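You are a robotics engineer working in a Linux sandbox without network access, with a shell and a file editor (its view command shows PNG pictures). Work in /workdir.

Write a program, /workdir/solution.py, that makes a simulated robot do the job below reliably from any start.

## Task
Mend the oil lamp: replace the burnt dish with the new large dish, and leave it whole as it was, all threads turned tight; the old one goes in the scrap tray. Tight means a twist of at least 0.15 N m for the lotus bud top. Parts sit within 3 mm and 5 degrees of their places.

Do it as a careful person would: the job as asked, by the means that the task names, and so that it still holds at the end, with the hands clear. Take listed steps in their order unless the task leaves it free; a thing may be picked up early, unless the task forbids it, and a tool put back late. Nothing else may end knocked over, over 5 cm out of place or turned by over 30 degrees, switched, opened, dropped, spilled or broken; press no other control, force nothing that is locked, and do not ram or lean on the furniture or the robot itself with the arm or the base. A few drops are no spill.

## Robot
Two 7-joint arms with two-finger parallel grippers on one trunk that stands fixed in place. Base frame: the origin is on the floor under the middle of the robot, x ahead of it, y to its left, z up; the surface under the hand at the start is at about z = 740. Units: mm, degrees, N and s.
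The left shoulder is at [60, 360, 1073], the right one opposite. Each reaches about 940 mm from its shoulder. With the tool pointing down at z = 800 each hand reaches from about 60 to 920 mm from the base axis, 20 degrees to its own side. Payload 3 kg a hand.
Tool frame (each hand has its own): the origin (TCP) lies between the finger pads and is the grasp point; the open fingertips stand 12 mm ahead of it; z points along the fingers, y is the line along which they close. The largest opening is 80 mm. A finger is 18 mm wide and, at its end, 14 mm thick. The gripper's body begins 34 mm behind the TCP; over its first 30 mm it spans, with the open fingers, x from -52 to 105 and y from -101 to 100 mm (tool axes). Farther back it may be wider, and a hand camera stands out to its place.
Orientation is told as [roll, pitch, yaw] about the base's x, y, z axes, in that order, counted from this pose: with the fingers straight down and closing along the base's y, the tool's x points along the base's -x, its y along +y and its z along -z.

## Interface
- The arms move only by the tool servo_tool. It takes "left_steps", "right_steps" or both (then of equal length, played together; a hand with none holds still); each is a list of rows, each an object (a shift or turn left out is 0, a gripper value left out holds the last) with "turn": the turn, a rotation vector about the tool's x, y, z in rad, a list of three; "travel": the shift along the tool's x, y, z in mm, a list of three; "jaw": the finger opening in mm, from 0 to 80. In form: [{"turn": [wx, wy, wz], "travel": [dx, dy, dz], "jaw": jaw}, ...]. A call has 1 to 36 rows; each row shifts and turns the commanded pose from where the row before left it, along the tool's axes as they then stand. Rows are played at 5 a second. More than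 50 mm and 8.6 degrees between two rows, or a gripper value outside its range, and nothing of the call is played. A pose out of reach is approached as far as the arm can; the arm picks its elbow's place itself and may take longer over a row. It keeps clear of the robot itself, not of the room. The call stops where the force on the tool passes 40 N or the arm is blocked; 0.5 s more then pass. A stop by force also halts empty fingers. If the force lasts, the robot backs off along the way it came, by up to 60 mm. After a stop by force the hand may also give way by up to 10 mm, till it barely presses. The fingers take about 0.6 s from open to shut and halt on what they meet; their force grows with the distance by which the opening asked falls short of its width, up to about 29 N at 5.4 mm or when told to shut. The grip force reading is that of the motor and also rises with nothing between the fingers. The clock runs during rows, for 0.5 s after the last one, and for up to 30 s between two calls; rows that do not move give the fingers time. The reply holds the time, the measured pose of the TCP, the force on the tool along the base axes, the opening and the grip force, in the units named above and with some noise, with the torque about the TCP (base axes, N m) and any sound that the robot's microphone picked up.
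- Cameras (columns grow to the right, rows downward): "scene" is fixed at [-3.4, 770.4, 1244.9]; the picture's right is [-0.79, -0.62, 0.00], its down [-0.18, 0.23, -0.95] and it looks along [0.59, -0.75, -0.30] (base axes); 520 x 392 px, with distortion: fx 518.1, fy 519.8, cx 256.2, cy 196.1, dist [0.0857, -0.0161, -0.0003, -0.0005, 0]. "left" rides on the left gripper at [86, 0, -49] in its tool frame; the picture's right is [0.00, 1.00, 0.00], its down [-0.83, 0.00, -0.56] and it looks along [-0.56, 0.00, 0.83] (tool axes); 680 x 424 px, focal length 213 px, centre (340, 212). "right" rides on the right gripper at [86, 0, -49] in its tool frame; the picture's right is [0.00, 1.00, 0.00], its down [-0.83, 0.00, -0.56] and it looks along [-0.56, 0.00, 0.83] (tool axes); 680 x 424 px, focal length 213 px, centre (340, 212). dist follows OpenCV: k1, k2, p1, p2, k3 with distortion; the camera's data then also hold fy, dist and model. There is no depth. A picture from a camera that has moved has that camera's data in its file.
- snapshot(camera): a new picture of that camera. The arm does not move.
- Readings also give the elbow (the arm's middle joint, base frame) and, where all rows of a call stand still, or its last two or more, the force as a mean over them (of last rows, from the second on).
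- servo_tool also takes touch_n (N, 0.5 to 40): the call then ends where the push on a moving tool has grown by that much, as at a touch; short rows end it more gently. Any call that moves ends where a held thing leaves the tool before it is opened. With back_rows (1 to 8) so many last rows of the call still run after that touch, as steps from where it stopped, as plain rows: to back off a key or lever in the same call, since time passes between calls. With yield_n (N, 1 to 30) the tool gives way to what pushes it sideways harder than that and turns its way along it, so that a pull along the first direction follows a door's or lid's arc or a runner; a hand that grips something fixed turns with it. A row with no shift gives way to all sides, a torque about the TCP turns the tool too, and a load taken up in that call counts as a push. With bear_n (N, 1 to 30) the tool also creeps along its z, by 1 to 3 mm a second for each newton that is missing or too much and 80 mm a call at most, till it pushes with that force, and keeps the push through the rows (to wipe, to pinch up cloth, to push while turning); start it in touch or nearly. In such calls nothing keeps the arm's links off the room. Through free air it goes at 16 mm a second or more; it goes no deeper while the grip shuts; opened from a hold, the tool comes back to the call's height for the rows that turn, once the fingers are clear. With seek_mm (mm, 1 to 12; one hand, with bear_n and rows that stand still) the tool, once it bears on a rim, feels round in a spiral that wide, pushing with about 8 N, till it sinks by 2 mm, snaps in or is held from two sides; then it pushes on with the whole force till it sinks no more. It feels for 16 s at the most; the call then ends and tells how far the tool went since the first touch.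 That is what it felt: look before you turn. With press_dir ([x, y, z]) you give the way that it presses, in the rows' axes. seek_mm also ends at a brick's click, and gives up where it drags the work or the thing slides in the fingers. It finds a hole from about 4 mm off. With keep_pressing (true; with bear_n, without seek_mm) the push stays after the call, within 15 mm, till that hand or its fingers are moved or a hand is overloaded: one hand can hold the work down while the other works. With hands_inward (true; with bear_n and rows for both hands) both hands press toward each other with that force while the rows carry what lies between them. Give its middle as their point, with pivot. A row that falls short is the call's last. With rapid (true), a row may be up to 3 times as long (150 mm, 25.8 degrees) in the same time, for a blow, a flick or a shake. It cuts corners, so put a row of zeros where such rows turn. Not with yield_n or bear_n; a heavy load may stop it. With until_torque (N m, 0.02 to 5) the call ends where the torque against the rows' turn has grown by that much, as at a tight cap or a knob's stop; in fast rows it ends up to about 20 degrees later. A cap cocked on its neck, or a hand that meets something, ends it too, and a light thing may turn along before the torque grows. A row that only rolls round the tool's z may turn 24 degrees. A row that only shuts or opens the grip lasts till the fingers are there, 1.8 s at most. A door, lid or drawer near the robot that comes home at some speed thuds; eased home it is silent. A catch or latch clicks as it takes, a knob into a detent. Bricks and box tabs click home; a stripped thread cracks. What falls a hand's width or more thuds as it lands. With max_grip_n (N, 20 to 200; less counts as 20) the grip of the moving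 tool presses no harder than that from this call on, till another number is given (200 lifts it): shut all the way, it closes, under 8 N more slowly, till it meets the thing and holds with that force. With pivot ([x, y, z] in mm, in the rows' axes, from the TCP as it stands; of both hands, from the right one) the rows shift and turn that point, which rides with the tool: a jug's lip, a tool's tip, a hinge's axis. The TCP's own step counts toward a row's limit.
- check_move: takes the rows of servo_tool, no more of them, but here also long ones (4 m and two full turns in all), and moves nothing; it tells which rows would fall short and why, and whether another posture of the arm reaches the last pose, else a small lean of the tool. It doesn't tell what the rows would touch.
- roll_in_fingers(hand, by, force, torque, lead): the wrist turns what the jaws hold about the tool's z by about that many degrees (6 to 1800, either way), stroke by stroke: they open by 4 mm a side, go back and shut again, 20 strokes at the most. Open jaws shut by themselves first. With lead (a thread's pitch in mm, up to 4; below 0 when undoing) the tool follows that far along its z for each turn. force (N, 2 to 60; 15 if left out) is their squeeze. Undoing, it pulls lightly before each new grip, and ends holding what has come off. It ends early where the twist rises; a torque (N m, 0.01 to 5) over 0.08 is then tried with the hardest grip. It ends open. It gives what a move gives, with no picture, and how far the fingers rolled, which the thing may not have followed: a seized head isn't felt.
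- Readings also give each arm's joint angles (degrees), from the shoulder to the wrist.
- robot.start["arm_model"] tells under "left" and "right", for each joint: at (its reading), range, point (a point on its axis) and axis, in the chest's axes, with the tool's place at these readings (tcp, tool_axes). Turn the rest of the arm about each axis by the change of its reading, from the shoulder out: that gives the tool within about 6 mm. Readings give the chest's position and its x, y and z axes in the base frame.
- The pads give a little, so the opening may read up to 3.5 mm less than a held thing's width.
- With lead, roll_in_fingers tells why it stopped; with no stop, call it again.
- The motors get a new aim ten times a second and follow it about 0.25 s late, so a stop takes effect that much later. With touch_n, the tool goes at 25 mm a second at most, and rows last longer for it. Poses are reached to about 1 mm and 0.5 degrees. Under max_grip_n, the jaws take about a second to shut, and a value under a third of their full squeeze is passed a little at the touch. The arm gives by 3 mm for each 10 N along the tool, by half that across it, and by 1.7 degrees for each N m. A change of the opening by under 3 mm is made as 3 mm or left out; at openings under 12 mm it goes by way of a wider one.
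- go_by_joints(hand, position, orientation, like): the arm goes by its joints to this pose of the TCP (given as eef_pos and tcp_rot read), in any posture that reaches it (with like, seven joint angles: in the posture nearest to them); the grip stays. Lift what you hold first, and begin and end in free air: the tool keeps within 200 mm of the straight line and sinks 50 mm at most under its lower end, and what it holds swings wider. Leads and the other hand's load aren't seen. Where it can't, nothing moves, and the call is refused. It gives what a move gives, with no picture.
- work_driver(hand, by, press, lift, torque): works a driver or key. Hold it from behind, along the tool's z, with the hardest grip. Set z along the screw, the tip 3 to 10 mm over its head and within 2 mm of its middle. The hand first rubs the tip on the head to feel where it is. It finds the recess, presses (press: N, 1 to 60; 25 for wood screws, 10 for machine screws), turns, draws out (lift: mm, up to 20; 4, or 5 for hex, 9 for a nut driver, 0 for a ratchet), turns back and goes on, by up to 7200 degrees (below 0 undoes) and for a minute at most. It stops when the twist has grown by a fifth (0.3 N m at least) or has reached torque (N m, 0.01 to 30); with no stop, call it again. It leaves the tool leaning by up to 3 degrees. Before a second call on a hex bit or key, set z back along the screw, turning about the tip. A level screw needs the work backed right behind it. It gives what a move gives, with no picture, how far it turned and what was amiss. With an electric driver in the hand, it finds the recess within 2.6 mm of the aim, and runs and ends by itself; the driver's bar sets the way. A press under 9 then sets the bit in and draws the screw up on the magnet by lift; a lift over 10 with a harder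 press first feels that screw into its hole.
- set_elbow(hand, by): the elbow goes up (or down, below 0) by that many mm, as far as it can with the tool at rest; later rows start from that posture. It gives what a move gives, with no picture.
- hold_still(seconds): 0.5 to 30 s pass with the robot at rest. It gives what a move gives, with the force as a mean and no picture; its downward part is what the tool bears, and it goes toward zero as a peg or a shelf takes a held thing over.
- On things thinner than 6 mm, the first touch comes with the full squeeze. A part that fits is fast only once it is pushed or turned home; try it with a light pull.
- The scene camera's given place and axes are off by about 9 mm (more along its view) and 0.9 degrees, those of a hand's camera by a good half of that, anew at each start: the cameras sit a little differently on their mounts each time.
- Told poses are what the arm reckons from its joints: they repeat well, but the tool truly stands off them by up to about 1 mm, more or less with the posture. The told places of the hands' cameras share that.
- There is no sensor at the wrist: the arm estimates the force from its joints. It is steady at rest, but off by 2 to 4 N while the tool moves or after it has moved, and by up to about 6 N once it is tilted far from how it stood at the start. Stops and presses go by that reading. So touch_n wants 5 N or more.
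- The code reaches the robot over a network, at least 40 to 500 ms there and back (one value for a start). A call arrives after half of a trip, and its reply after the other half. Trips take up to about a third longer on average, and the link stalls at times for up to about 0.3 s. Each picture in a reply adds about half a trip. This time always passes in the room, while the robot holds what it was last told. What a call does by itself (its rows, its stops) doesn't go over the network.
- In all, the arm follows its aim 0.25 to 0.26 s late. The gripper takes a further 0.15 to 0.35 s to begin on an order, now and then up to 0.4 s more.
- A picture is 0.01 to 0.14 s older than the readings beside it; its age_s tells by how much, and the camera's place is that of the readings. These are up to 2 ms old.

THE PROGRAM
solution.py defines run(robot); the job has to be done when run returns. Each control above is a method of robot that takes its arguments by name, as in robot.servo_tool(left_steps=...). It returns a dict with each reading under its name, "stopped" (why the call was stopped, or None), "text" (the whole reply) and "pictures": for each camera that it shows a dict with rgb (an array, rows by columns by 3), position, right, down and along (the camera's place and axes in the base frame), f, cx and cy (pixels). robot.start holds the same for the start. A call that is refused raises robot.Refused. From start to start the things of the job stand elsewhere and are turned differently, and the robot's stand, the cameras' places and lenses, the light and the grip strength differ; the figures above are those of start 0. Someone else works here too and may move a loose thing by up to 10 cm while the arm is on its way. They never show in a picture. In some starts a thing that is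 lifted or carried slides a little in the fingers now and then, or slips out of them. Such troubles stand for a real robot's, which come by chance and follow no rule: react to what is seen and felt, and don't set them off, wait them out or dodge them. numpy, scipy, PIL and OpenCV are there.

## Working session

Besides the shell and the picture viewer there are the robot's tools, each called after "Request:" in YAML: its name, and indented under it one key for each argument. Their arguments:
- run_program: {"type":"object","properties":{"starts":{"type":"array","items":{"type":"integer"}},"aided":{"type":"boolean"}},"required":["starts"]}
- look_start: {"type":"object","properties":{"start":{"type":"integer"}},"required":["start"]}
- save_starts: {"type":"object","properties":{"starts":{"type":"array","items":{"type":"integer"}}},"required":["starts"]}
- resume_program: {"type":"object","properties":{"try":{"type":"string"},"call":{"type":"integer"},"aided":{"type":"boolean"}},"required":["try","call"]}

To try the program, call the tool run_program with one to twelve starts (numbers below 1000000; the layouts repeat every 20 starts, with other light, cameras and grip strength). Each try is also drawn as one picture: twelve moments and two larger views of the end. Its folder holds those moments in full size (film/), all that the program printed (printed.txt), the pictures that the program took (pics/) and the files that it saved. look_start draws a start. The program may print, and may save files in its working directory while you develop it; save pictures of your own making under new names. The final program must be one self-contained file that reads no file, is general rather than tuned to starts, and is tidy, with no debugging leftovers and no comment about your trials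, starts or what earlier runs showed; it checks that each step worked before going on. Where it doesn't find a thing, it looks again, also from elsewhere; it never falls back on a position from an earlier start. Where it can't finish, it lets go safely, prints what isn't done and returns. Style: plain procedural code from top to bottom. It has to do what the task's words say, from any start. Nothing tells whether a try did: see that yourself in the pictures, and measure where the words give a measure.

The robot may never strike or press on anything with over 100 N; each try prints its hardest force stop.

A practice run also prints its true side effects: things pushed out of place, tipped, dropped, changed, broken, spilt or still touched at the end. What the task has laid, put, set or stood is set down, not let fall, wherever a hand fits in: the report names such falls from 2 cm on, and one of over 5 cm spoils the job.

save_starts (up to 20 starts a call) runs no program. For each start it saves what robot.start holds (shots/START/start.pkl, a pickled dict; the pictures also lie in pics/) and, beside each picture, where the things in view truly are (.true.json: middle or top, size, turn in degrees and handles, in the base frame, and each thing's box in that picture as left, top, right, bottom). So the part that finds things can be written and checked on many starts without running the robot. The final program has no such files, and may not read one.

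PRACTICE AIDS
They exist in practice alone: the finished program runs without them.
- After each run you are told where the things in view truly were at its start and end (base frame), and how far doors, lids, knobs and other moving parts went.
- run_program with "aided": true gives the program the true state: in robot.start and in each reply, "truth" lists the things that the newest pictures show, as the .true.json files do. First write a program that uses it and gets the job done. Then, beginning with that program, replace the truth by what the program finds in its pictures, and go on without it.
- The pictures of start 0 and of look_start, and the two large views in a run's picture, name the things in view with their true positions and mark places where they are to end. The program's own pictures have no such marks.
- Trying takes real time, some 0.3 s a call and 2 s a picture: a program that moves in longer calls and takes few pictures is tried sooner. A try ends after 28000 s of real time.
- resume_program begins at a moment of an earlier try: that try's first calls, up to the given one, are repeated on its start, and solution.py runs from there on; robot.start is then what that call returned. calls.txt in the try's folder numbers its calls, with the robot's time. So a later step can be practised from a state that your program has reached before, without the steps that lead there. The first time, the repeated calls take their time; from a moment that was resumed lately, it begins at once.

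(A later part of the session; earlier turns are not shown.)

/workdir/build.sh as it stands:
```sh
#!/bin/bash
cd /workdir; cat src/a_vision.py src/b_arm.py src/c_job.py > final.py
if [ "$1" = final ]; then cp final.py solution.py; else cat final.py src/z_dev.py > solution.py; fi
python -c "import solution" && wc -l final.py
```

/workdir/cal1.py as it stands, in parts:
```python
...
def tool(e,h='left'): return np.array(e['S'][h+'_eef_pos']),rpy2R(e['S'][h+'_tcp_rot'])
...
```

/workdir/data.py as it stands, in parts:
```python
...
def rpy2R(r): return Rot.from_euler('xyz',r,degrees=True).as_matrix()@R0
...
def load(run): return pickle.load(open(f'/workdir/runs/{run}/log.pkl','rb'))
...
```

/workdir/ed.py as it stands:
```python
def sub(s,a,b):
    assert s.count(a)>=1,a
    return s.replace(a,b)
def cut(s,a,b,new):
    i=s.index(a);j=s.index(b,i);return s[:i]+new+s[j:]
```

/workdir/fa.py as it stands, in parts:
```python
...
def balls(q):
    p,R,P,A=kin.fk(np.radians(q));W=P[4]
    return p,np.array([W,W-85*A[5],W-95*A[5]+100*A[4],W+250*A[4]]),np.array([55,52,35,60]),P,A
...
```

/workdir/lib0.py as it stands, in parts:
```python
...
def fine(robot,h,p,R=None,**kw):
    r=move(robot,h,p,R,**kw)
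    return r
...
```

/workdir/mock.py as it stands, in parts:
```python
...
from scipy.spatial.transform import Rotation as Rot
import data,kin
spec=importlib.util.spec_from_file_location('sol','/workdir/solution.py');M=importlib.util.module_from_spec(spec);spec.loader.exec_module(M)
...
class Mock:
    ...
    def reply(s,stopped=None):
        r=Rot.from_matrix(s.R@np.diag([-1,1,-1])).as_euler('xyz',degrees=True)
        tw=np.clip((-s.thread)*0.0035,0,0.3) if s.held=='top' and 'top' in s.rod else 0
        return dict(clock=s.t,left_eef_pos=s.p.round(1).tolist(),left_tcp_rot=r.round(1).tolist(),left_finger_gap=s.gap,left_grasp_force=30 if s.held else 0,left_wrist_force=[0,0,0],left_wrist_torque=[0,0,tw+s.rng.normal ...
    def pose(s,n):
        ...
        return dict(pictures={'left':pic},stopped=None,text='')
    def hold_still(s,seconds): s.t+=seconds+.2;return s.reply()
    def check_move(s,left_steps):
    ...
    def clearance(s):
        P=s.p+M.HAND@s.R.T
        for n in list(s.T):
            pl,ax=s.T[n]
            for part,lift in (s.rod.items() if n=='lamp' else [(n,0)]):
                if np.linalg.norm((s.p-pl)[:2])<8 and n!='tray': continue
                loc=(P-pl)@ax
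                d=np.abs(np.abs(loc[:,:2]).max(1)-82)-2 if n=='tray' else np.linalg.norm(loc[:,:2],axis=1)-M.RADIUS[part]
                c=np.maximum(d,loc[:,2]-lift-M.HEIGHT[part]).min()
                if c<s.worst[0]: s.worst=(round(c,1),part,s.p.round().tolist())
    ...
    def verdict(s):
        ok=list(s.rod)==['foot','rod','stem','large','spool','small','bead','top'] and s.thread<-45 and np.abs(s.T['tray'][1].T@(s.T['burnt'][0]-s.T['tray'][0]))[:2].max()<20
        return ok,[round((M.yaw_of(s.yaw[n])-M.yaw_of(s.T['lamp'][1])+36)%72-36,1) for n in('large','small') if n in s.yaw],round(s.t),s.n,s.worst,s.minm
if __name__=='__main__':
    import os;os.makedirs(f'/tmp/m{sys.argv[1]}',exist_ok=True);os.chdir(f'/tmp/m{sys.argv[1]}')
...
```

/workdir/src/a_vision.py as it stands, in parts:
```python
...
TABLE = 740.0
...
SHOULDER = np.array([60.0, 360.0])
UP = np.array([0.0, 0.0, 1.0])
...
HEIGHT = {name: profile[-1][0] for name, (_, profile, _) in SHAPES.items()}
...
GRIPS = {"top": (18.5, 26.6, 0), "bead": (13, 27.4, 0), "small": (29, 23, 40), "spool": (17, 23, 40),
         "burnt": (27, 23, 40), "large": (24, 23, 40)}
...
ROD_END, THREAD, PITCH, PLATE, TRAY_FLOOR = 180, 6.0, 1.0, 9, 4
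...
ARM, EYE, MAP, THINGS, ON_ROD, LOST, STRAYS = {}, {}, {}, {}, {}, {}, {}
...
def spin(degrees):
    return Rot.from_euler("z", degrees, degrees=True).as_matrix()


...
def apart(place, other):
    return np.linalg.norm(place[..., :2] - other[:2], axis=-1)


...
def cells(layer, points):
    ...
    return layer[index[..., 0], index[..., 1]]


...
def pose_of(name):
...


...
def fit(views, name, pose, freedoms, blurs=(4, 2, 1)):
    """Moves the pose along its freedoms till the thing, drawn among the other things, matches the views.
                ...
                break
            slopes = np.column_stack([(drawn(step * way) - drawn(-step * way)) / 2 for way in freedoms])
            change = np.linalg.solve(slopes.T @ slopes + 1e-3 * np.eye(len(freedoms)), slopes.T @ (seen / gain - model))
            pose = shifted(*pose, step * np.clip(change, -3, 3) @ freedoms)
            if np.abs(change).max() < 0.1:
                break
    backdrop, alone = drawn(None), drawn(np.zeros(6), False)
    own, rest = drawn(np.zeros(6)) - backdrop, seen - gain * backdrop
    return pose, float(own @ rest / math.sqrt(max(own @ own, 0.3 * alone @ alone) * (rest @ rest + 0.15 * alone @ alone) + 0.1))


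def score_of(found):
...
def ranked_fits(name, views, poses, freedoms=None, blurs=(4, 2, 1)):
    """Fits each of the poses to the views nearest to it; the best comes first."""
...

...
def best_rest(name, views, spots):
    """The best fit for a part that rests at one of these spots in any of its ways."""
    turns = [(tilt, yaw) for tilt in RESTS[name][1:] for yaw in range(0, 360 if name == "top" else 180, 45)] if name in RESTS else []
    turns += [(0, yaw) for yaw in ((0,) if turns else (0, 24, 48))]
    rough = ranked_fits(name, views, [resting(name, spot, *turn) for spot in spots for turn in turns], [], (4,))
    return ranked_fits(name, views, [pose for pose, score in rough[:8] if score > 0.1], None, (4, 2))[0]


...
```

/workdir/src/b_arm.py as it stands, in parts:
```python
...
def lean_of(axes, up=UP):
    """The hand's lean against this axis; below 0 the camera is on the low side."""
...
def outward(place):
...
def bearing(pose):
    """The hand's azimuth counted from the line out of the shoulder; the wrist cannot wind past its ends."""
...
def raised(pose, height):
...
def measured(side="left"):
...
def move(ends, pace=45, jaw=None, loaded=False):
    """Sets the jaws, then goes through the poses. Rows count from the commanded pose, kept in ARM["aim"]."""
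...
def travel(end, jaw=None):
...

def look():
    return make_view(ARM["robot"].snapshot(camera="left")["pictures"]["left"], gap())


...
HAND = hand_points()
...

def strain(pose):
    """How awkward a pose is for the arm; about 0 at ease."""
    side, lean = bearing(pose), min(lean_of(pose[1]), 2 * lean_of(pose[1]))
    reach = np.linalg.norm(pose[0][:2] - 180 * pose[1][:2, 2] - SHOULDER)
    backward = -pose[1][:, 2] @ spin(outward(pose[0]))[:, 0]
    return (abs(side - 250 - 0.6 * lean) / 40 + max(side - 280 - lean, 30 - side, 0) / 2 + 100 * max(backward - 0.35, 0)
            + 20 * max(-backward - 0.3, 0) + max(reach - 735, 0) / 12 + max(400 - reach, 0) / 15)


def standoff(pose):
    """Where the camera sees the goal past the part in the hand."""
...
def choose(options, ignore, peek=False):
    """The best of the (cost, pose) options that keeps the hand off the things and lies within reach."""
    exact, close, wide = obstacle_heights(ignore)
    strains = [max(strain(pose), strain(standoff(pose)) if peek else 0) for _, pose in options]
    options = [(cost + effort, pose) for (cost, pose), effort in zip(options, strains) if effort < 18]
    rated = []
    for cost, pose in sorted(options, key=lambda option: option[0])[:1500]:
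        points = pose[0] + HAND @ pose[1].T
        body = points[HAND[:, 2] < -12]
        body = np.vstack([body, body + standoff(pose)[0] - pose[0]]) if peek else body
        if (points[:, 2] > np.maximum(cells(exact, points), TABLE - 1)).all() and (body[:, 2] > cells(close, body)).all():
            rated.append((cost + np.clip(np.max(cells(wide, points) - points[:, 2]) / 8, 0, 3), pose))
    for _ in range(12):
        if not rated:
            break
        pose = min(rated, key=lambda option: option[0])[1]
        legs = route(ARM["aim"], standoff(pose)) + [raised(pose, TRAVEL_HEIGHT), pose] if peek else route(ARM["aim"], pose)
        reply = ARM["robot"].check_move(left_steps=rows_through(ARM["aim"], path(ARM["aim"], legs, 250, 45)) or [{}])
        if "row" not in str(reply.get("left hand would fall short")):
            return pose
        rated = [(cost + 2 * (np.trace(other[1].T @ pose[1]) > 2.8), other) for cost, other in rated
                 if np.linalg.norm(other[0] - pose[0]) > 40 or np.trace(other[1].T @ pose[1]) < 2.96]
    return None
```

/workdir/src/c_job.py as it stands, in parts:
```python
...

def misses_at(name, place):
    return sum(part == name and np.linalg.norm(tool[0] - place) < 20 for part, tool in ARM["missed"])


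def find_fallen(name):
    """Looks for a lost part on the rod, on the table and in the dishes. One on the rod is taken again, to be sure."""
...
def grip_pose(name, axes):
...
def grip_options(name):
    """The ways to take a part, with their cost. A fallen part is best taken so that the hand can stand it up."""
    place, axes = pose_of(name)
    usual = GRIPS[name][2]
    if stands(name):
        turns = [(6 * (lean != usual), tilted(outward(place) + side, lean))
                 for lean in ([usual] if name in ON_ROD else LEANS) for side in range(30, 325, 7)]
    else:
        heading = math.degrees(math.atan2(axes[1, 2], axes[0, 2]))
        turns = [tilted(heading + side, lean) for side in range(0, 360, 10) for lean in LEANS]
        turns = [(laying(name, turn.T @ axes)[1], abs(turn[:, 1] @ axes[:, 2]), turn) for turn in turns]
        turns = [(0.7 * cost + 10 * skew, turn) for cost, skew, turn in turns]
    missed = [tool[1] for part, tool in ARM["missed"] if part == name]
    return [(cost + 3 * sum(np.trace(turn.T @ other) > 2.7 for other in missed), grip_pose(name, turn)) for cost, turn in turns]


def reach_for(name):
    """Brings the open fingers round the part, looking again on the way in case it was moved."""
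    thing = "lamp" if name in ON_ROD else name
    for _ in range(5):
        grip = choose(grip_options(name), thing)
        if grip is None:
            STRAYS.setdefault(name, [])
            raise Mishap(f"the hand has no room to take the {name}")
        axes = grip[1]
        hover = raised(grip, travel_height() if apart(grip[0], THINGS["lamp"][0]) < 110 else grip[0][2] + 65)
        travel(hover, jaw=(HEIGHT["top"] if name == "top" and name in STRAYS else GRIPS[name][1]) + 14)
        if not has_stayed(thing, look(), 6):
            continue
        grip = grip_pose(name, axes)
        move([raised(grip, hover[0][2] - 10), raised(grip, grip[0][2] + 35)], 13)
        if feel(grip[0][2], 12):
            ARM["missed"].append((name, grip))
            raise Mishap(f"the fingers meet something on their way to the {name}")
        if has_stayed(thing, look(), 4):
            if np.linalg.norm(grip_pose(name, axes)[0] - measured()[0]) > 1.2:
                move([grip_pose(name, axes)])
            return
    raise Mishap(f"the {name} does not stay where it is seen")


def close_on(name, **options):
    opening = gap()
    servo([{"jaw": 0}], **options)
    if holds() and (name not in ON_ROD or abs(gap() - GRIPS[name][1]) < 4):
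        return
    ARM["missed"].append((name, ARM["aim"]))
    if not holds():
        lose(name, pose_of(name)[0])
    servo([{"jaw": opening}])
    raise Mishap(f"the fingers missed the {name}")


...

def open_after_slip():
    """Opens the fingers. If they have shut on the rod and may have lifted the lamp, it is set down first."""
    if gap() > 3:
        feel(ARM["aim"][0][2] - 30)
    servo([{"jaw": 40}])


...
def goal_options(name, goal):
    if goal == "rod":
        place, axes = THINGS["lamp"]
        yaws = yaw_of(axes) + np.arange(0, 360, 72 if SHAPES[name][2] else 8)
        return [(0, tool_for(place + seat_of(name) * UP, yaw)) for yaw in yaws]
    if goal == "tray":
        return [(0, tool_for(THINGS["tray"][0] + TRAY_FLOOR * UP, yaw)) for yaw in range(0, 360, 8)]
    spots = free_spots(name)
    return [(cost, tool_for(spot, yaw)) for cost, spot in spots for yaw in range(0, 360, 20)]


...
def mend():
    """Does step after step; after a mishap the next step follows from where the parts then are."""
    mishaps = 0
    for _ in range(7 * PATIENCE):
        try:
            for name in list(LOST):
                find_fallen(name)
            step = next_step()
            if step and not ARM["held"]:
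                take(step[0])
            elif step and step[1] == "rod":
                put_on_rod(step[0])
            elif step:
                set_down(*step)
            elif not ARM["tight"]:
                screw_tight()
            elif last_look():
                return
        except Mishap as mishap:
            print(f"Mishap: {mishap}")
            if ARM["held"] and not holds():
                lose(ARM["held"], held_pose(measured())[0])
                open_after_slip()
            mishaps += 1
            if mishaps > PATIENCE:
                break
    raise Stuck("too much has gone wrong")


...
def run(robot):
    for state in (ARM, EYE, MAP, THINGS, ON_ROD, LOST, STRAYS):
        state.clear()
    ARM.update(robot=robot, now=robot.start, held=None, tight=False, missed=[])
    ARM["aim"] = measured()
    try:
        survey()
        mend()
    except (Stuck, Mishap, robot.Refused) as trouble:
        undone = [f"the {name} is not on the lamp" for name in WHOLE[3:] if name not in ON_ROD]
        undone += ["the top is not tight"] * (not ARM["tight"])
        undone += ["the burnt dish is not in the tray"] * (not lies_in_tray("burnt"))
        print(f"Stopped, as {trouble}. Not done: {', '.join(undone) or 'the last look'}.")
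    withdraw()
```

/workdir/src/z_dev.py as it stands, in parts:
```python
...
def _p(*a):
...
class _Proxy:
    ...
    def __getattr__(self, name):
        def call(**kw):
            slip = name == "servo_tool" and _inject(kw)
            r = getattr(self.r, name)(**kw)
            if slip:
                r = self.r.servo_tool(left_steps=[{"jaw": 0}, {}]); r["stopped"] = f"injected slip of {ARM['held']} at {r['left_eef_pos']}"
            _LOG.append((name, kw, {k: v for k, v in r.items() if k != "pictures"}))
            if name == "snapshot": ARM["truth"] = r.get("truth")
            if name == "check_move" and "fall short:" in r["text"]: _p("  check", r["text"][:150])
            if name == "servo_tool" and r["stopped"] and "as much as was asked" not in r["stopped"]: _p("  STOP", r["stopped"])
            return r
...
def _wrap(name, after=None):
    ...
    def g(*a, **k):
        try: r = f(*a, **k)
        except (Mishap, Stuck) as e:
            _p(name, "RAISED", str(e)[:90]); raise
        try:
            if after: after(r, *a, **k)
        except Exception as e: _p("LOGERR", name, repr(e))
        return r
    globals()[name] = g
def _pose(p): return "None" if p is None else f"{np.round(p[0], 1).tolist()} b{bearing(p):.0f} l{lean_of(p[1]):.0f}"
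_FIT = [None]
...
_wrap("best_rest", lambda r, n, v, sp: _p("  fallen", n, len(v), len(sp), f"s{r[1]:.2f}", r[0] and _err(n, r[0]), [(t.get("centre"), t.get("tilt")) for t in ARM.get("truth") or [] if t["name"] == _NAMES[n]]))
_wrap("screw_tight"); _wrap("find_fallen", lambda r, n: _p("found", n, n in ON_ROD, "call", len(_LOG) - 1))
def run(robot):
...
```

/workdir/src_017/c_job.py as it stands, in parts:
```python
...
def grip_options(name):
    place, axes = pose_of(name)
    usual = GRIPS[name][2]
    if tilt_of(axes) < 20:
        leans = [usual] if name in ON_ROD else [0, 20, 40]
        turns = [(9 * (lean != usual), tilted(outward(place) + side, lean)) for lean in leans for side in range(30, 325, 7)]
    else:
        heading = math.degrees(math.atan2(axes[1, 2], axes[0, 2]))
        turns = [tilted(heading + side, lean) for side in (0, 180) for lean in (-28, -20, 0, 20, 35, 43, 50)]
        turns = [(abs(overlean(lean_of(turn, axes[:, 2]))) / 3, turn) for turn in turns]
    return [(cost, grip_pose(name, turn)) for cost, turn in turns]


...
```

```bash
cd /workdir; cp -r src src_022; python - <<'E'
from ed import *
s=open('src/b_arm.py').read()
s=sub(s,'''def look():
''','''def unwind():
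    """Takes the arm back to its first posture if the shoulder has wound far from it."""
    if abs(ARM["now"]["left_joint angles"][2]) > 60:
        move([raised(ARM["aim"], 1080)])
        start = ARM["robot"].start
        ARM["now"] = ARM["robot"].go_by_joints(hand="left", position=start["left_eef_pos"], orientation=start["left_tcp_rot"],
                                               like=start["left_joint angles"])
        ARM["aim"] = measured()


def look():
''')
s=sub(s,'''def strain(pose):
    """How awkward a pose is for the arm; about 0 at ease."""
''','''def forearm_room(pose):
    """How far the lower end of the forearm stays from the lamp's tip, with the elbow up."""
    along, tip = pose[1][:, 2], THINGS["lamp"][0] + (ROD_END + 29 * ("top" in ON_ROD)) * UP
    hub = pose[0] - 207 * along
    back = UP - max((apart(hub, SHOULDER) - 350) / 330, 0.15) * spin(outward(hub))[:, 0]
    back -= along * (along @ back)
    knuckles = hub + np.array([88 * back, 88 * back + 85 * np.cross(back, along)]) / np.linalg.norm(back)
    return np.hypot(apart(knuckles, tip), np.maximum(knuckles[:, 2] - tip[2], 0)).min() - 55


def is_like(pose, other):
    return np.linalg.norm(pose[0] - other[0]) < 40 and np.trace(pose[1].T @ other[1]) > 2.75


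def strain(pose):
    """How awkward a pose is for the arm; about 0 at ease."""
''')
s=cut(s,'    rated = []\n','    for _ in range(12):','''    rated = []
    for cost, pose in sorted(options, key=lambda option: option[0])[:1500]:
        points, room = pose[0] + HAND @ pose[1].T, forearm_room(pose)
        body = points[HAND[:, 2] < -12]
        body = np.vstack([body, body + standoff(pose)[0] - pose[0]]) if peek else body
        if room > 10 and (points[:, 2] > np.maximum(cells(exact, points), TABLE - 1)).all() and (body[:, 2] > cells(close, body)).all():
            cost += np.clip(np.max(cells(wide, points) - points[:, 2]) / 8, 0, 3) + max(75 - room, 0) / 8
            rated.append((cost + 4 * sum(is_like(pose, failed) for failed in ARM["failed"]), pose))
''')
s=sub(s,'''            return pose
        rated = [(cost + 2 * (np.trace(other[1].T @ pose[1]) > 2.8), other) for cost, other in rated
''','''            ARM["chosen"] = pose
            return pose
        rated = [(cost + 2 * (np.trace(other[1].T @ pose[1]) > 2.8), other) for cost, other in rated
''')
open('src/b_arm.py','w').write(s)

s=open('src/a_vision.py').read()
s=sub(s,'''    return ranked_fits(name, views, [pose for pose, score in rough[:8] if score > 0.1], None, (4, 2))[0]
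''','''    fine = ranked_fits(name, views, [pose for pose, score in rough[:8] if score > 0.1], None, (4, 2))
    rivals = [(pose, score) for pose, score in fine if pose and score > 0.85 * fine[0][1]]
    return max(rivals, key=lambda rival: sum(fit([view], name, rival[0], [], (2,))[1] for view in views), default=fine[0])
''')
s=sub(s,'''    """The best fit for a part that rests at one of these spots in any of its ways."""''','''    """The best fit for a part that rests at one of these spots in any of its ways; near ties are put to all views."""''')
open('src/a_vision.py','w').write(s)

s=open('src/c_job.py').read()
s=sub(s,'''def misses_at(name, place):
    return sum(part == name and np.linalg.norm(tool[0] - place) < 20 for part, tool in ARM["missed"])
''','''def misses_at(name, place):
    return sum(part == name and np.linalg.norm(spot - place) < 20 for part, spot in ARM["missed"])
''')
s=sub(s,'''    missed = [tool[1] for part, tool in ARM["missed"] if part == name]
    return [(cost + 3 * sum(np.trace(turn.T @ other) > 2.7 for other in missed), grip_pose(name, turn)) for cost, turn in turns]
''','''    return [(cost, grip_pose(name, turn)) for cost, turn in turns]
''')
s=sub(s,'''        travel(hover, jaw=(HEIGHT["top"] if name == "top" and name in STRAYS else GRIPS[name][1]) + 14)
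''','''        travel(hover, jaw=GRIPS[name][1] + 14 + 14 * abs(axes[:, 1] @ pose_of(name)[1][:, 2]))
''')
s=sub(s,'ARM["missed"].append((name, grip))','ARM["missed"].append((name, grip[0]))')
s=sub(s,'ARM["missed"].append((name, ARM["aim"]))','ARM["missed"].append((name, ARM["aim"][0]))')
s=sub(s,'''        if goal == "rod":
            THINGS["lamp"] = known
''','''        if thing:
            THINGS[thing] = known
''')
s=sub(s,'''            for name in list(LOST):
                find_fallen(name)
''','''            for name in list(LOST):
                find_fallen(name)
            unwind()
''')
s=sub(s,'''                open_after_slip()
            mishaps += 1
''','''                open_after_slip()
            else:
                ARM["failed"].append(ARM["chosen"])
            mishaps += 1
''')
s=sub(s,'''tight=False, missed=[])
    ARM["aim"] = measured()''','''tight=False, missed=[], failed=[])
    ARM["aim"] = ARM["chosen"] = measured()''')
s=sub(s,'except (Stuck, Mishap, robot.Refused) as trouble:\n        undone','except Exception as trouble:\n        undone')
open('src/c_job.py','w').write(s)

s=open('src/z_dev.py').read()
s=sub(s,'''f"{np.round(p[0], 1).tolist()} b{bearing(p):.0f} l{lean_of(p[1]):.0f}"''','''f"{np.round(p[0], 1).tolist()} b{bearing(p):.0f} l{lean_of(p[1]):.0f} room {forearm_room(p):.0f}"''')
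s=sub(s,'''            if name == "snapshot": ARM''','''            if name == "go_by_joints": _p("  UNWIND", r["left_joint angles"], r["stopped"])
            if name == "snapshot": ARM''')
s=sub(s,'''            _p(name, "RAISED", str(e)[:90]); raise
''','''            _p(name, "RAISED", str(e)[:90]); raise
        except Exception:
            if name in ("mend", "survey"): _p("Error", traceback.format_exc()); print(traceback.format_exc()[-600:])
            raise
''')
s=sub(s,'_wrap("screw_tight");','_wrap("screw_tight"); _wrap("mend"); _wrap("survey");')
open('src/z_dev.py','w').write(s)

s=open('mock.py').read()
s=sub(s,"return dict(clock=s.t,","return dict({'left_joint angles':np.degrees(s.q).round(1).tolist()},clock=s.t,")
s=sub(s,"    def hold_still(","""    def go_by_joints(s,hand,position,orientation,like):
        s.p=np.array(position,float);s.R=data.rpy2R(orientation);s.q=np.radians(like);s.t+=3;return s.reply()
    def hold_still(""")
s=sub(s,"        P=s.p+M.HAND@s.R.T\n","""        P=s.p+M.HAND@s.R.T
        _,B,r,_,_=fa.balls(np.degrees(s.q));s.arm=min(getattr(s,'arm',999),round((np.hypot(apart(B,s.T['lamp'][0]),np.clip(B[:,2]-920,0,None))-r).min()))
""")
s=sub(s,"import data,kin","import data,kin,fa")
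s=sub(s,"s.worst,s.minm\n","s.worst,s.minm,'arm',s.arm\n")
open('mock.py','w').write(s)
E
./build.sh; timeout 560 ./m2.sh "0 1 2 4 6 7" "9 11 13 8 12 16"
```

```text
1236 final.py
0 True [0.0, -0.0] 450 183 ((0.3), 'tray', [495.0, -29.0, 768.0]) (9, 7, [520.0, 100.0, 1130.0]) arm 91 cpu 29
1 True [-0.1, -0.0] 450 183 ((1.3), 'tray', [521.0, -100.0, 768.0]) (8, 7, [520.0, 100.0, 1130.0]) arm 79 cpu 29
2 True [-0.1, -0.0] 465 186 ((1.0), 'tray', [371.0, -150.0, 768.0]) (8, 7, [520.0, 100.0, 1130.0]) arm 91 cpu 31
4 True [0.0, -0.0] 463 184 ((1.5), 'tray', [371.0, -100.0, 768.0]) (9, 7, [520.0, 100.0, 1130.0]) arm 67 cpu 29
6 True [-0.0, -0.0] 462 184 ((1.3), 'tray', [371.0, -200.0, 768.0]) (8, 7, [520.0, 100.0, 1130.0]) arm 76 cpu 38
7 True [0.0, 0.1] 462 184 ((2.3), 'tray', [372.0, -102.0, 768.0]) (8, 7, [520.0, 100.0, 1130.0]) arm 93 cpu 33
9 True [-0.1, -0.0] 463 185 ((1.1), 'tray', [397.0, -163.0, 768.0]) (9, 7, [520.0, 100.0, 1130.0]) arm 76 cpu 27
11 True [-0.0, 0.1] 452 183 ((2.1), 'tray', [502.0, -168.0, 768.0]) (8, 7, [520.0, 100.0, 1130.0]) arm 66 cpu 29
13 True [-0.1, -0.1] 453 183 ((0.0), 'tray', [371.0, 0.0, 768.0]) (9, 7, [520.0, 100.0, 1130.0]) arm 71 cpu 29
8 True [0.0, -0.0] 451 183 ((0.0), 'tray', [421.0, -50.0, 768.0]) (9, 7, [520.0, 100.0, 1130.0]) arm 71 cpu 28
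12 True [-0.0, -0.0] 466 185 ((1.3), 'tray', [371.0, -200.0, 768.0]) (8, 7, [520.0, 100.0, 1130.0]) arm 97 cpu 32
16 True [0.1, -0.0] 452 183 ((-1.3), 'tray', [611.0, -4.0, 768.0]) (8, 7, [520.0, 100.0, 1130.0]) arm 82 cpu 39
```

Request:
run_program:
  starts: [104,108,130,131]
  aided: true

```text
start 104: the program ran to its end; ended at 991 s after 659 calls; force stops 0; side effects: none; picture: runs/024_start104/film.png
truly, at the start (base frame, mm): oil lamp foot middle [445.0, 161.0, 830.0], turned 123.0 degrees; large dish middle [596.0, -37.0, 754.0], turned 111.0 degrees; lamp spool middle [445.0, 161.0, 850.0], turned 123.0 degrees; small dish middle [449.0, 164.0, 877.0], turned 123.0 degrees; red enamel bead middle [445.0, 161.0, 900.0], turned 123.0 degrees; lotus bud top middle [445.0, 161.0, 929.0], turned 123.0 degrees; burnt dish middle [450.0, 165.0, 823.0], turned 123.0 degrees; scrap top [371.0, -100.0, 744.0], turned -90.0 degrees; scrap tray middle [371.0, -100.0, 755.0], turned -90.0 degrees
truly, at the end (base frame, mm): oil lamp foot middle [445.0, 162.0, 830.0], turned 123.0 degrees; lamp stem middle [445.0, 162.0, 793.0], turned 123.0 degrees; large dish middle [439.0, 162.0, 823.0], turned -93.0 degrees; lamp spool middle [445.0, 162.0, 850.0], turned -145.0 degrees; small dish middle [448.0, 165.0, 877.0], turned 124.0 degrees; red enamel bead middle [542.0, 380.0, 749.0], turned 146.0 degrees; lotus bud top middle [461.0, 341.0, 760.0], turned -48.0 degrees; burnt dish middle [381.0, -102.0, 758.0], turned 98.0 degrees; scrap top [371.0, -100.0, 744.0], turned -90.0 degrees; red gift box right inner wall middle [403.0, 459.0, 741.0], turned to 0.0 degrees (shut 90.0, open 0.0); red gift box right wall top middle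 [403.0, 490.0, 741.0], turned to 0.0 degrees (shut 90.0, open 0.0); red gift box right back ear middle [485.0, 532.0, 741.0], turned to 0.0 degrees (shut 90.0, open 0.0); red gift box right outer wall middle [403.0, 523.0, 741.0], turned to -0.0 degrees (shut 90.0, open 0.0); red gift box right front ear middle [322.0, 532.0, 741.0], turned to -0.0 degrees (shut 90.0, open 0.0)
truly, parts that move: red gift box right inner wall turns from 90 (shut) to 0 (open) degrees: 0 at the start, 0 to 0 on the way, 0 at the end; red gift box right wall top turns from 90 (shut) to 0 (open) degrees: 0 at the start, 0 to 0 on the way, 0 at the end; red gift box right back ear turns from 90 (shut) to 0 (open) degrees: 0 at the start, 0 to 0 on the way, 0 at the end; red gift box right lid wing turns from 90 (shut) to 0 (open) degrees: 0 at the start, 0 to 0 on the way, 0 at the end; red gift box right outer wall turns from 90 (shut) to 0 (open) degrees: -0 at the start, -0 to -0 on the way, -0 at the end; red gift box right front ear turns from 90 (shut) to 0 (open) degrees: -0 at the start, -0 to -0 on the way, -0 at the end; red gift box back wall turns from 90 (shut) to 0 (open) degrees: -0 at the start, -0 to -0 on the way, -0 at the end; red gift box lid turns from 90 (shut) to 0 (open) degrees: -0 at the start, -0 to -0 on the way, -0 at the end
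Mishap: stopped in row 4 (left hand): the held thing left the tool; the commanded pose is now the measured one
Mishap: stopped in row 4 (left hand): the held thing left the tool; the commanded pose is now the measured one
Mishap: stopped in row 4 (left hand): the held thing left the tool; the commanded pose is now the measured one
Mishap: stopped in row 5 (left hand): the held thing left the tool; the commanded pose is now the measured one
Mishap: stopped in row 4 (left hand): the held thing left the tool; the commanded pose is now the measured one
Stopped, as too much has gone wrong. Not done: the bead is not on the lamp, the top is not on the lamp, the top is not tight.

start 108: the program ran to its end; ended at 520 s after 309 calls; force stops 0; side effects: none; picture: runs/024_start108/film.png
truly, at the start (base frame, mm): oil lamp foot middle [447.0, 199.0, 830.0], turned 106.0 degrees; large dish middle [614.0, -61.0, 754.0], turned 103.0 degrees; lamp spool middle [447.0, 199.0, 850.0], turned 106.0 degrees; small dish middle [451.0, 200.0, 877.0], turned 106.0 degrees; red enamel bead middle [447.0, 199.0, 900.0], turned 106.0 degrees; lotus bud top middle [447.0, 199.0, 929.0], turned 106.0 degrees; burnt dish middle [453.0, 201.0, 823.0], turned 106.0 degrees; scrap top [421.0, -50.0, 744.0], turned -90.0 degrees; red gift box right inner wall middle [454.0, 508.0, 741.0], turned to 0.0 degrees (shut 90.0, open 0.0); red gift box right wall top middle [454.0, 540.0, 741.0], turned to 0.0 degrees (shut 90.0, open 0.0); red gift box right outer wall middle [454.0, 572.0, 741.0], turned to -0.0 degrees (shut 90.0, open 0.0); red gift box right front ear middle [372.0, 581.0, 741.0], turned to -0.0 degrees (shut 90.0, open 0.0); red gift box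 right back ear middle [535.0, 581.0, 741.0], turned to 0.0 degrees (shut 90.0, open 0.0)
truly, at the end (base frame, mm): oil lamp foot middle [446.0, 200.0, 830.0], turned 106.0 degrees; lamp stem middle [446.0, 200.0, 793.0], turned 106.0 degrees; large dish middle [451.0, 202.0, 823.0], turned 106.0 degrees; lamp spool middle [446.0, 200.0, 850.0], turned 100.0 degrees; small dish middle [450.0, 201.0, 877.0], turned 106.0 degrees; red enamel bead middle [446.0, 201.0, 900.0], turned 113.0 degrees; lotus bud top middle [446.0, 200.0, 929.0], turned -100.0 degrees; burnt dish middle [429.0, -50.0, 758.0], turned 90.0 degrees; scrap top [421.0, -50.0, 744.0], turned -90.0 degrees; scrap tray middle [421.0, -50.0, 755.0], turned -90.0 degrees; oil lamp leaflet middle [838.0, 97.0, 873.0], turned -97.0 degrees
truly, parts that move: red gift box right inner wall turns from 90 (shut) to 0 (open) degrees: 0 at the start, 0 to 0 on the way, 0 at the end; red gift box right wall top turns from 90 (shut) to 0 (open) degrees: 0 at the start, 0 to 0 on the way, 0 at the end; red gift box right outer wall turns from 90 (shut) to 0 (open) degrees: -0 at the start, -0 to -0 on the way, -0 at the end; red gift box right front ear turns from 90 (shut) to 0 (open) degrees: -0 at the start, -0 to -0 on the way, -0 at the end; red gift box right back ear turns from 90 (shut) to 0 (open) degrees: 0 at the start, 0 to 0 on the way, 0 at the end; red gift box right lid wing turns from 90 (shut) to 0 (open) degrees: 0 at the start, 0 to 0 on the way, 0 at the end; red gift box back wall turns from 90 (shut) to 0 (open) degrees: -0 at the start, -0 to -0 on the way, -0 at the end; red gift box lid turns from 90 (shut) to 0 (open) degrees: -0 at the start, -0 to -0 on the way, -0 at the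 end
Mishap: stopped in row 7 (left hand): the held thing left the tool; the commanded pose is now the measured one
The top is tight; after the last steps it still bore up to 0.19 N m

start 130: the program ran to its end; ended at 585 s after 301 calls; force stops 0; side effects: none; picture: runs/024_start130/film.png
truly, at the start (base frame, mm): oil lamp foot middle [653.0, 255.0, 830.0], turned 96.0 degrees; lamp stem middle [653.0, 255.0, 793.0], turned 96.0 degrees; large dish middle [689.0, 18.0, 754.0], turned 95.0 degrees; lamp spool middle [653.0, 255.0, 850.0], turned 96.0 degrees; small dish middle [657.0, 255.0, 877.0], turned 96.0 degrees; red enamel bead middle [653.0, 255.0, 900.0], turned 96.0 degrees; lotus bud top middle [653.0, 255.0, 929.0], turned 96.0 degrees; burnt dish middle [659.0, 255.0, 823.0], turned 96.0 degrees; scrap top [476.0, -23.0, 744.0], turned -55.0 degrees; scrap tray middle [476.0, -23.0, 755.0], turned -55.0 degrees; red gift box right inner wall middle [503.0, 509.0, 741.0], turned to 0.0 degrees (shut 90.0, open 0.0)
truly, at the end (base frame, mm): oil lamp foot middle [664.0, 253.0, 830.0], turned 81.0 degrees; lamp stem middle [664.0, 253.0, 793.0], turned 81.0 degrees; large dish middle [670.0, 252.0, 823.0], turned 81.0 degrees; lamp spool middle [664.0, 254.0, 850.0], turned 89.0 degrees; small dish middle [668.0, 253.0, 877.0], turned 81.0 degrees; red enamel bead middle [664.0, 253.0, 900.0], turned 81.0 degrees; lotus bud top middle [664.0, 253.0, 929.0], turned -145.0 degrees; burnt dish middle [481.0, -27.0, 758.0], turned 66.0 degrees; scrap top [476.0, -23.0, 744.0], turned -55.0 degrees; scrap tray middle [476.0, -23.0, 755.0], turned -55.0 degrees; oil lamp leaflet middle [899.0, 172.0, 873.0],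 turned -84.0 degrees
truly, parts that move: red gift box right inner wall turns from 90 (shut) to 0 (open) degrees: 0 at the start, 0 to 0 on the way, 0 at the end; red gift box right wall top turns from 90 (shut) to 0 (open) degrees: 0 at the start, 0 to 0 on the way, 0 at the end; red gift box right back ear turns from 90 (shut) to 0 (open) degrees: 0 at the start, 0 to 0 on the way, 0 at the end; red gift box right lid wing turns from 90 (shut) to 0 (open) degrees: 0 at the start, 0 to 0 on the way, 0 at the end; red gift box right outer wall turns from 90 (shut) to 0 (open) degrees: -0 at the start, -0 to -0 on the way, -0 at the end; red gift box right front ear turns from 90 (shut) to 0 (open) degrees: -0 at the start, -0 to -0 on the way, -0 at the end; red gift box back wall turns from 90 (shut) to 0 (open) degrees: -0 at the start, -0 to -0 on the way, -0 at the end; red gift box tuck flap turns from 90 (shut) to 0 (open) degrees: -0 at the start, -0 to -0 on the way, -0 at the end
The top is tight; after the last steps it still bore up to 0.17 N m

start 131: the program ran to its end; ended at 519 s after 274 calls; force stops 0; side effects: none; picture: runs/024_start131/film.png
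truly, at the start (base frame, mm): oil lamp foot middle [486.0, 89.0, 830.0], turned 159.0 degrees; lamp stem middle [486.0, 89.0, 793.0], turned 159.0 degrees; large dish middle [665.0, -75.0, 754.0], turned 102.0 degrees; lamp spool middle [486.0, 89.0, 850.0], turned 159.0 degrees; small dish middle [487.0, 93.0, 877.0], turned 159.0 degrees; red enamel bead middle [486.0, 89.0, 900.0], turned 159.0 degrees; lotus bud top middle [486.0, 89.0, 929.0], turned 159.0 degrees; burnt dish middle [488.0, 95.0, 823.0], turned 159.0 degrees; scrap top [503.0, -168.0, 744.0], turned 98.0 degrees; scrap tray middle [503.0, -168.0, 755.0], turned 98.0 degrees
truly, at the end (base frame, mm): oil lamp foot middle [487.0, 84.0, 830.0], turned 154.0 degrees; lamp stem middle [487.0, 84.0, 793.0], turned 154.0 degrees; large dish middle [493.0, 84.0, 823.0], turned 81.0 degrees; lamp spool middle [487.0, 85.0, 850.0], turned 161.0 degrees; small dish middle [489.0, 87.0, 877.0], turned 154.0 degrees; red enamel bead middle [487.0, 84.0, 900.0], turned 161.0 degrees; lotus bud top middle [487.0, 84.0, 929.0], turned -65.0 degrees; burnt dish middle [509.0, -162.0, 758.0], turned 146.0 degrees; scrap top [503.0, -168.0, 744.0], turned 98.0 degrees; scrap tray middle [503.0, -168.0, 755.0], turned 98.0 degrees; oil lamp leaflet middle [906.0, 9.0, 873.0], turned -84.0 degrees
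truly, parts that move: red gift box right inner wall turns from 90 (shut) to 0 (open) degrees: 0 at the start, 0 to 0 on the way, 0 at the end; red gift box right wall top turns from 90 (shut) to 0 (open) degrees: 0 at the start, 0 to 0 on the way, 0 at the end; red gift box right outer wall turns from 90 (shut) to 0 (open) degrees: -0 at the start, -0 to -0 on the way, -0 at the end; red gift box right back ear turns from 90 (shut) to 0 (open) degrees: 0 at the start, 0 to 0 on the way, 0 at the end; red gift box right front ear turns from 90 (shut) to 0 (open) degrees: -0 at the start, -0 to -0 on the way, -0 at the end; red gift box right lid wing turns from 90 (shut) to 0 (open) degrees: 0 at the start, 0 to 0 on the way, 0 at the end; red gift box back wall turns from 90 (shut) to 0 (open) degrees: -0 at the start, -0 to -0 on the way, -0 at the end; red gift box front wall turns from 90 (shut) to 0 (open) degrees: 0 at the start, 0 to 0 on the way, 0 at the end
The top is tight; after the last steps it still bore up to 0.21 N m
```

```bash
cd /workdir; grep -v "locate\|feel False\|choose\|fallen\|  hold" runs/024_start104/out.txt | cut -c1-150; echo; grep -n "took\|PUT\|LAID\|RAISED" runs/024_start108/out.txt | cut -c1-100 | head -12
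```

```text
   0.0 plan {}
 128.8 took top call 62
 136.1   feel True 740.0 [461.1, 340.2, 758.1] [0.7, 0.1, -1.1]
 139.8 LAID top table call 71
 149.9 took bead call 79
 157.5   feel True 740.0 [540.8, 379.9, 753.4] [0.6, 0.7, 1.5]
 161.1 LAID bead table call 88
 171.6 took small call 96
 179.6   feel True 740.0 [600.9, 259.5, 768.8] [0.9, 2.6, 0.5]
 183.2 LAID small table call 105
 194.5 took spool call 113
 202.3   feel True 740.0 [660.6, 362.1, 757.1] [0.3, 1.9, 0.8]
 205.7 LAID spool table call 122
 215.7   STOP stopped in row 4 (left hand): the held thing left the tool; the commanded pose is now the measured one
 217.1 take RAISED stopped in row 4 (left hand): the held thing left the tool; the commanded pose is now the 
 218.0   feel True 851.8 [444.9, 161.3, 881.2] [-0.1, 4.3, -5.3]
 239.0 took burnt call 146
 239.0 found burnt False call 146
 247.6   feel True 740.0 [374.8, -103.3, 771.0] [-1.1, 1.4, 1.1]
 251.2 LAID burnt tray call 155
 266.6 took large call 163
 288.4   feel True 740.0 [620.7, 100.6, 764.6] [1.6, 2.2, -1.4]
 292.0 LAID large table call 178
 292.0 PUT large call 178
 305.7 took large call 185
 313.9   feel True 740.0 [618.8, 99.8, 764.2] [1.0, 2.2, -1.3]
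 317.5 LAID large table call 194
 317.5 PUT large call 194
 326.7 took large call 201
 334.9   feel True 740.0 [620.3, 100.0, 764.2] [0.6, 2.0, -0.3]
 338.4 LAID large table call 210
 338.4 PUT large call 210
 347.8 took large call 217
 347.8   STOP stopped in row 4 (left hand): the held thing left the tool; the commanded pose is now the measured one
 349.4 set_down RAISED stopped in row 4 (left hand): the held thing left the tool; the commanded pose is now the 
 349.4 put_on_rod RAISED stopped in row 4 (left hand): the held thing left the tool; the commanded pose is now the 
 359.8 found large False call 226
 379.2 took large call 234
 379.2   STOP stopped in row 4 (left hand): the held thing left the tool; the commanded pose is now the measured one
 380.7 set_down RAISED stopped in row 4 (left hand): the held thing left the tool; the commanded pose is now the 
 380.7 put_on_rod RAISED stopped in row 4 (left hand): the held thing left the tool; the commanded pose is now the 
 390.3 found large False call 243
 407.7 took large call 251
 416.5   feel True 740.0 [619.9, 99.9, 764.2] [1.0, 0.9, 0.6]
 420.1 LAID large table call 260
 420.1 PUT large call 260
 429.5 took large call 267
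 437.9   feel True 740.0 [620.5, 100.1, 764.2] [1.0, 1.3, 0.7]
 441.5 LAID large table call 276
 441.5 PUT large call 276
 450.7 took large call 283
 459.0   feel True 740.0 [620.3, 100.3, 764.4] [0.9, 1.7, -0.8]
 462.4 LAID large table call 292
 462.4 PUT large call 292
 471.6 took large call 299
 479.9   feel True 740.0 [619.9, 99.8, 764.6] [0.4, 1.7, -0.7]
 483.6 LAID large table call 308
 483.6 PUT large call 308
 492.6 took large call 315
 501.6   feel True 740.0 [620.2, 99.4, 766.0] [1.2, 1.4, 0.8]
 505.3 LAID large table call 324
 505.3 PUT large call 324
 514.5 took large call 331
 523.1   feel True 740.0 [619.7, 99.5, 765.7] [0.9, 1.3, -0.7]
 526.7 LAID large table call 340
 526.7 PUT large call 340
 535.5 took large call 347
 543.8   feel True 740.0 [620.8, 99.4, 764.2] [0.9, 1.8, -0.8]
 547.5 LAID large table call 356
 547.5 PUT large call 356
 556.5 took large call 363
 564.8   feel True 740.0 [621.1, 99.6, 764.6] [1.4, 1.6, -0.5]
 568.2 LAID large table call 372
 568.2 PUT large call 372
 577.1 took large call 379
 585.9   feel True 740.0 [620.6, 99.8, 764.3] [1.3, 2.0, -0.4]
 589.5 LAID large table call 388
 589.5 PUT large call 388
 598.9 took large call 395
 607.2   feel True 740.0 [619.9, 100.1, 763.8] [1.2, 2.6, 0.2]
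 610.8 LAID large table call 404
 610.8 PUT large call 404
 620.0 took large call 411
 628.5   feel True 740.0 [620.4, 100.1, 763.6] [1.7, 1.9, -0.2]
 632.2 LAID large table call 420
 632.2 PUT large call 420
 641.1 took large call 427
 649.5   feel True 740.0 [620.2, 100.3, 764.3] [1.3, 2.5, -0.2]
 652.9 LAID large table call 436
 652.9 PUT large call 436
 661.9 took large call 443
 670.3   feel True 740.0 [621.0, 100.6, 763.9] [1.1, 2.3, -0.6]
 674.0 LAID large table call 452
 674.0 PUT large call 452
 683.2 took large call 459
 691.8   feel True 740.0 [620.0, 100.1, 764.1] [1.5, 1.3, -0.3]
 695.2 LAID large table call 468
 695.2 PUT large call 468
 704.2 took large call 475
 712.6   feel True 740.0 [620.8, 100.2, 764.5] [1.6, 2.0, 1.6]
 716.0 LAID large table call 484
 716.0 PUT large call 484
 725.0 took large call 491
 733.2   feel True 740.0 [619.6, 100.2, 764.3] [2.6, 1.0, -0.6]
 736.8 LAID large table call 500
 736.8 PUT large call 500
 745.7 took large call 507
 760.3   feel True 740.0 [619.8, 100.2, 766.8] [1.8, 2.3, -0.3]
 763.9 LAID large table call 519
 763.9 PUT large call 519
 773.4 took large call 526
 782.5   feel True 740.0 [619.9, 100.1, 764.4] [1.5, 2.2, -0.2]
 786.1 LAID large table call 535
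 786.1 PUT large call 535
 795.1 took large call 542
 804.2   feel True 740.0 [619.8, 100.3, 764.1] [1.8, 2.0, -0.8]
 807.7 LAID large table call 551
 807.7 PUT large call 551
 816.9 took large call 558
 816.9   STOP stopped in row 5 (left hand): the held thing left the tool; the commanded pose is now the measured one
 818.6 set_down RAISED stopped in row 5 (left hand): the held thing left the tool; the commanded pose is now the 
 818.6 put_on_rod RAISED stopped in row 5 (left hand): the held thing left the tool; the commanded pose is now the 
 827.8 found large False call 567
 852.1 took large call 576
 872.2   feel True 825.4 [444.6, 161.2, 832.8] [1.1, 2.7, 0.8]
 877.4   sits True s0.69 err [0.7, -3.0, 0.0] yaw -0.1 tilt 0.0/0 rel -0.8
 877.4 PUT large call 586
 885.9 took spool call 593
 885.9   STOP stopped in row 4 (left hand): the held thing left the tool; the commanded pose is now the measured one
 887.4 put_on_rod RAISED stopped in row 4 (left hand): the held thing left the tool; the commanded pose is now the 
 895.7 found spool False call 602
 914.0 took spool call 610
 923.5   feel True 740.0 [400.9, 407.4, 756.3] [1.8, 3.0, 1.2]
 925.7 LAID spool table call 617
 925.7 PUT spool call 617
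 932.6 found spool False call 623
 948.2 took spool call 632
 958.3   feel True 845.6 [444.7, 161.5, 853.4] [1.3, 2.1, 1.9]
 960.3 PUT spool call 639
 973.6 took small call 649
 983.8   feel True 883.9 [445.0, 160.3, 892.1] [0.7, 2.2, 2.9]
 988.7   sits True s0.63 err [0.3, -2.8, 0.0] yaw -0.3 tilt 0.0/0 rel -0.1
 988.7 PUT small call 658
 988.7 mend RAISED too much has gone wrong

22: 126.8 took top call 62
27: 138.1 LAID top table call 71
32: 149.8 took bead call 80
37: 161.4 LAID bead table call 89
42: 172.4 took small call 97
47: 183.9 LAID small table call 106
52: 195.4 took spool call 114
57: 206.5 LAID spool table call 123
62: 218.5 took burnt call 131
68: 230.5 LAID burnt tray call 140
73: 240.4 took large call 147
79: 259.2 PUT large call 156
```

```bash
cd /workdir; cat > lp.py <<'E'
import pickle,numpy as np,sys
L=pickle.load(open(f'runs/{sys.argv[1]}/log.pkl','rb'));last=None;prev=0
for i,(n,kw,x) in enumerate(L):
    for t in x.get('truth') or []:
        if t['name']=='oil lamp foot':
            v=np.r_[t['centre'][:2],t['yaw']]
            if last is None or np.abs(v-last).max()>=2: print('calls',prev,i,v,t.get('tilt'));last=v
            prev=i
E
python lp.py 024_start130; python lp.py 024_start131; grep "took\|PUT\|LAID\|RAISED\|twist\|sits" runs/024_start130/out.txt | cut -c1-100;  grep "took\|PUT\|LAID\|RAISED\|twist\|sits" runs/024_start131/out.txt | cut -c1-100
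```

```text
calls 0 0 [653. 255.  96.] 0
calls 229 230 [655. 254.  94.] 0
calls 234 235 [656. 254.  92.] 0
calls 244 245 [659. 253.  89.] 0
calls 254 255 [661. 253.  86.] 0
calls 289 290 [664. 253.  81.] 0
calls 0 0 [486.  89. 159.] 0
calls 215 216 [485.  87. 157.] 0
calls 249 250 [487.  84. 154.] 0
 143.6 took top call 62
 157.2 LAID top table call 71
 170.9 took bead call 79
 184.6 LAID bead table call 88
 198.4 took small call 96
 212.2 LAID small table call 105
 228.0 took spool call 114
 241.3 LAID spool table call 123
 257.5 took burnt call 132
 272.1 LAID burnt tray call 141
 284.3 took large call 148
 316.2   sits True s0.71 err [-0.5, -2.1, 0.0] yaw -0.0 tilt 0.0/0 rel 0.2
 316.2 PUT large call 159
 327.6 took spool call 166
 344.8 PUT spool call 175
 355.8 took small call 182
 373.8   sits True s0.67 err [0.7, -2.4, 0.0] yaw -0.7 tilt 0.0/0 rel -0.4
 373.8 PUT small call 192
 386.0 took bead call 199
 404.1 PUT bead call 208
 415.1 took top call 215
 426.4 PUT top call 221
 524.8   twist 0.11 past 45 grip 22.6 true [86.0, -2.0]
 536.1   twist 0.15 past 52 grip 23.4 true [85.0, -124.0]
 545.8   twist 0.16 past 59 grip 23.0 true [85.0, -129.0]
 555.5   twist 0.17 past 66 grip 23.3 true [85.0, -134.0]
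 566.6   twist -0.06 past 73 grip 23.1 true [85.0, -140.0]
 141.2 took top call 62
 154.0 LAID top table call 71
 166.4 took bead call 79
 179.3 LAID bead table call 88
 192.1 took small call 96
 205.3 LAID small table call 105
 219.1 took spool call 113
 231.8 LAID spool table call 122
 247.6 took burnt call 131
 261.6 LAID burnt tray call 140
 273.7 took large call 147
 294.9   sits True s0.73 err [-1.6, -2.8, 0.0] yaw -0.2 tilt 0.0/0 rel -0.6
 294.9 PUT large call 157
 305.7 took spool call 164
 319.7 PUT spool call 171
 330.2 took small call 178
 346.3   sits True s0.68 err [-0.8, -3.3, 0.0] yaw 0.7 tilt 0.0/0 rel 0.3
 346.3 PUT small call 187
 357.6 took bead call 194
 375.4 PUT bead call 203
 385.7 took top call 210
 396.7 PUT top call 216
 484.4   twist 0.12 past 45 grip 29.3 true [156.0, 67.0]
 493.8   twist 0.21 past 52 grip 29.8 true [154.0, -55.0]
 503.0   twist 0.18 past 59 grip 29.9 true [154.0, -59.0]
```

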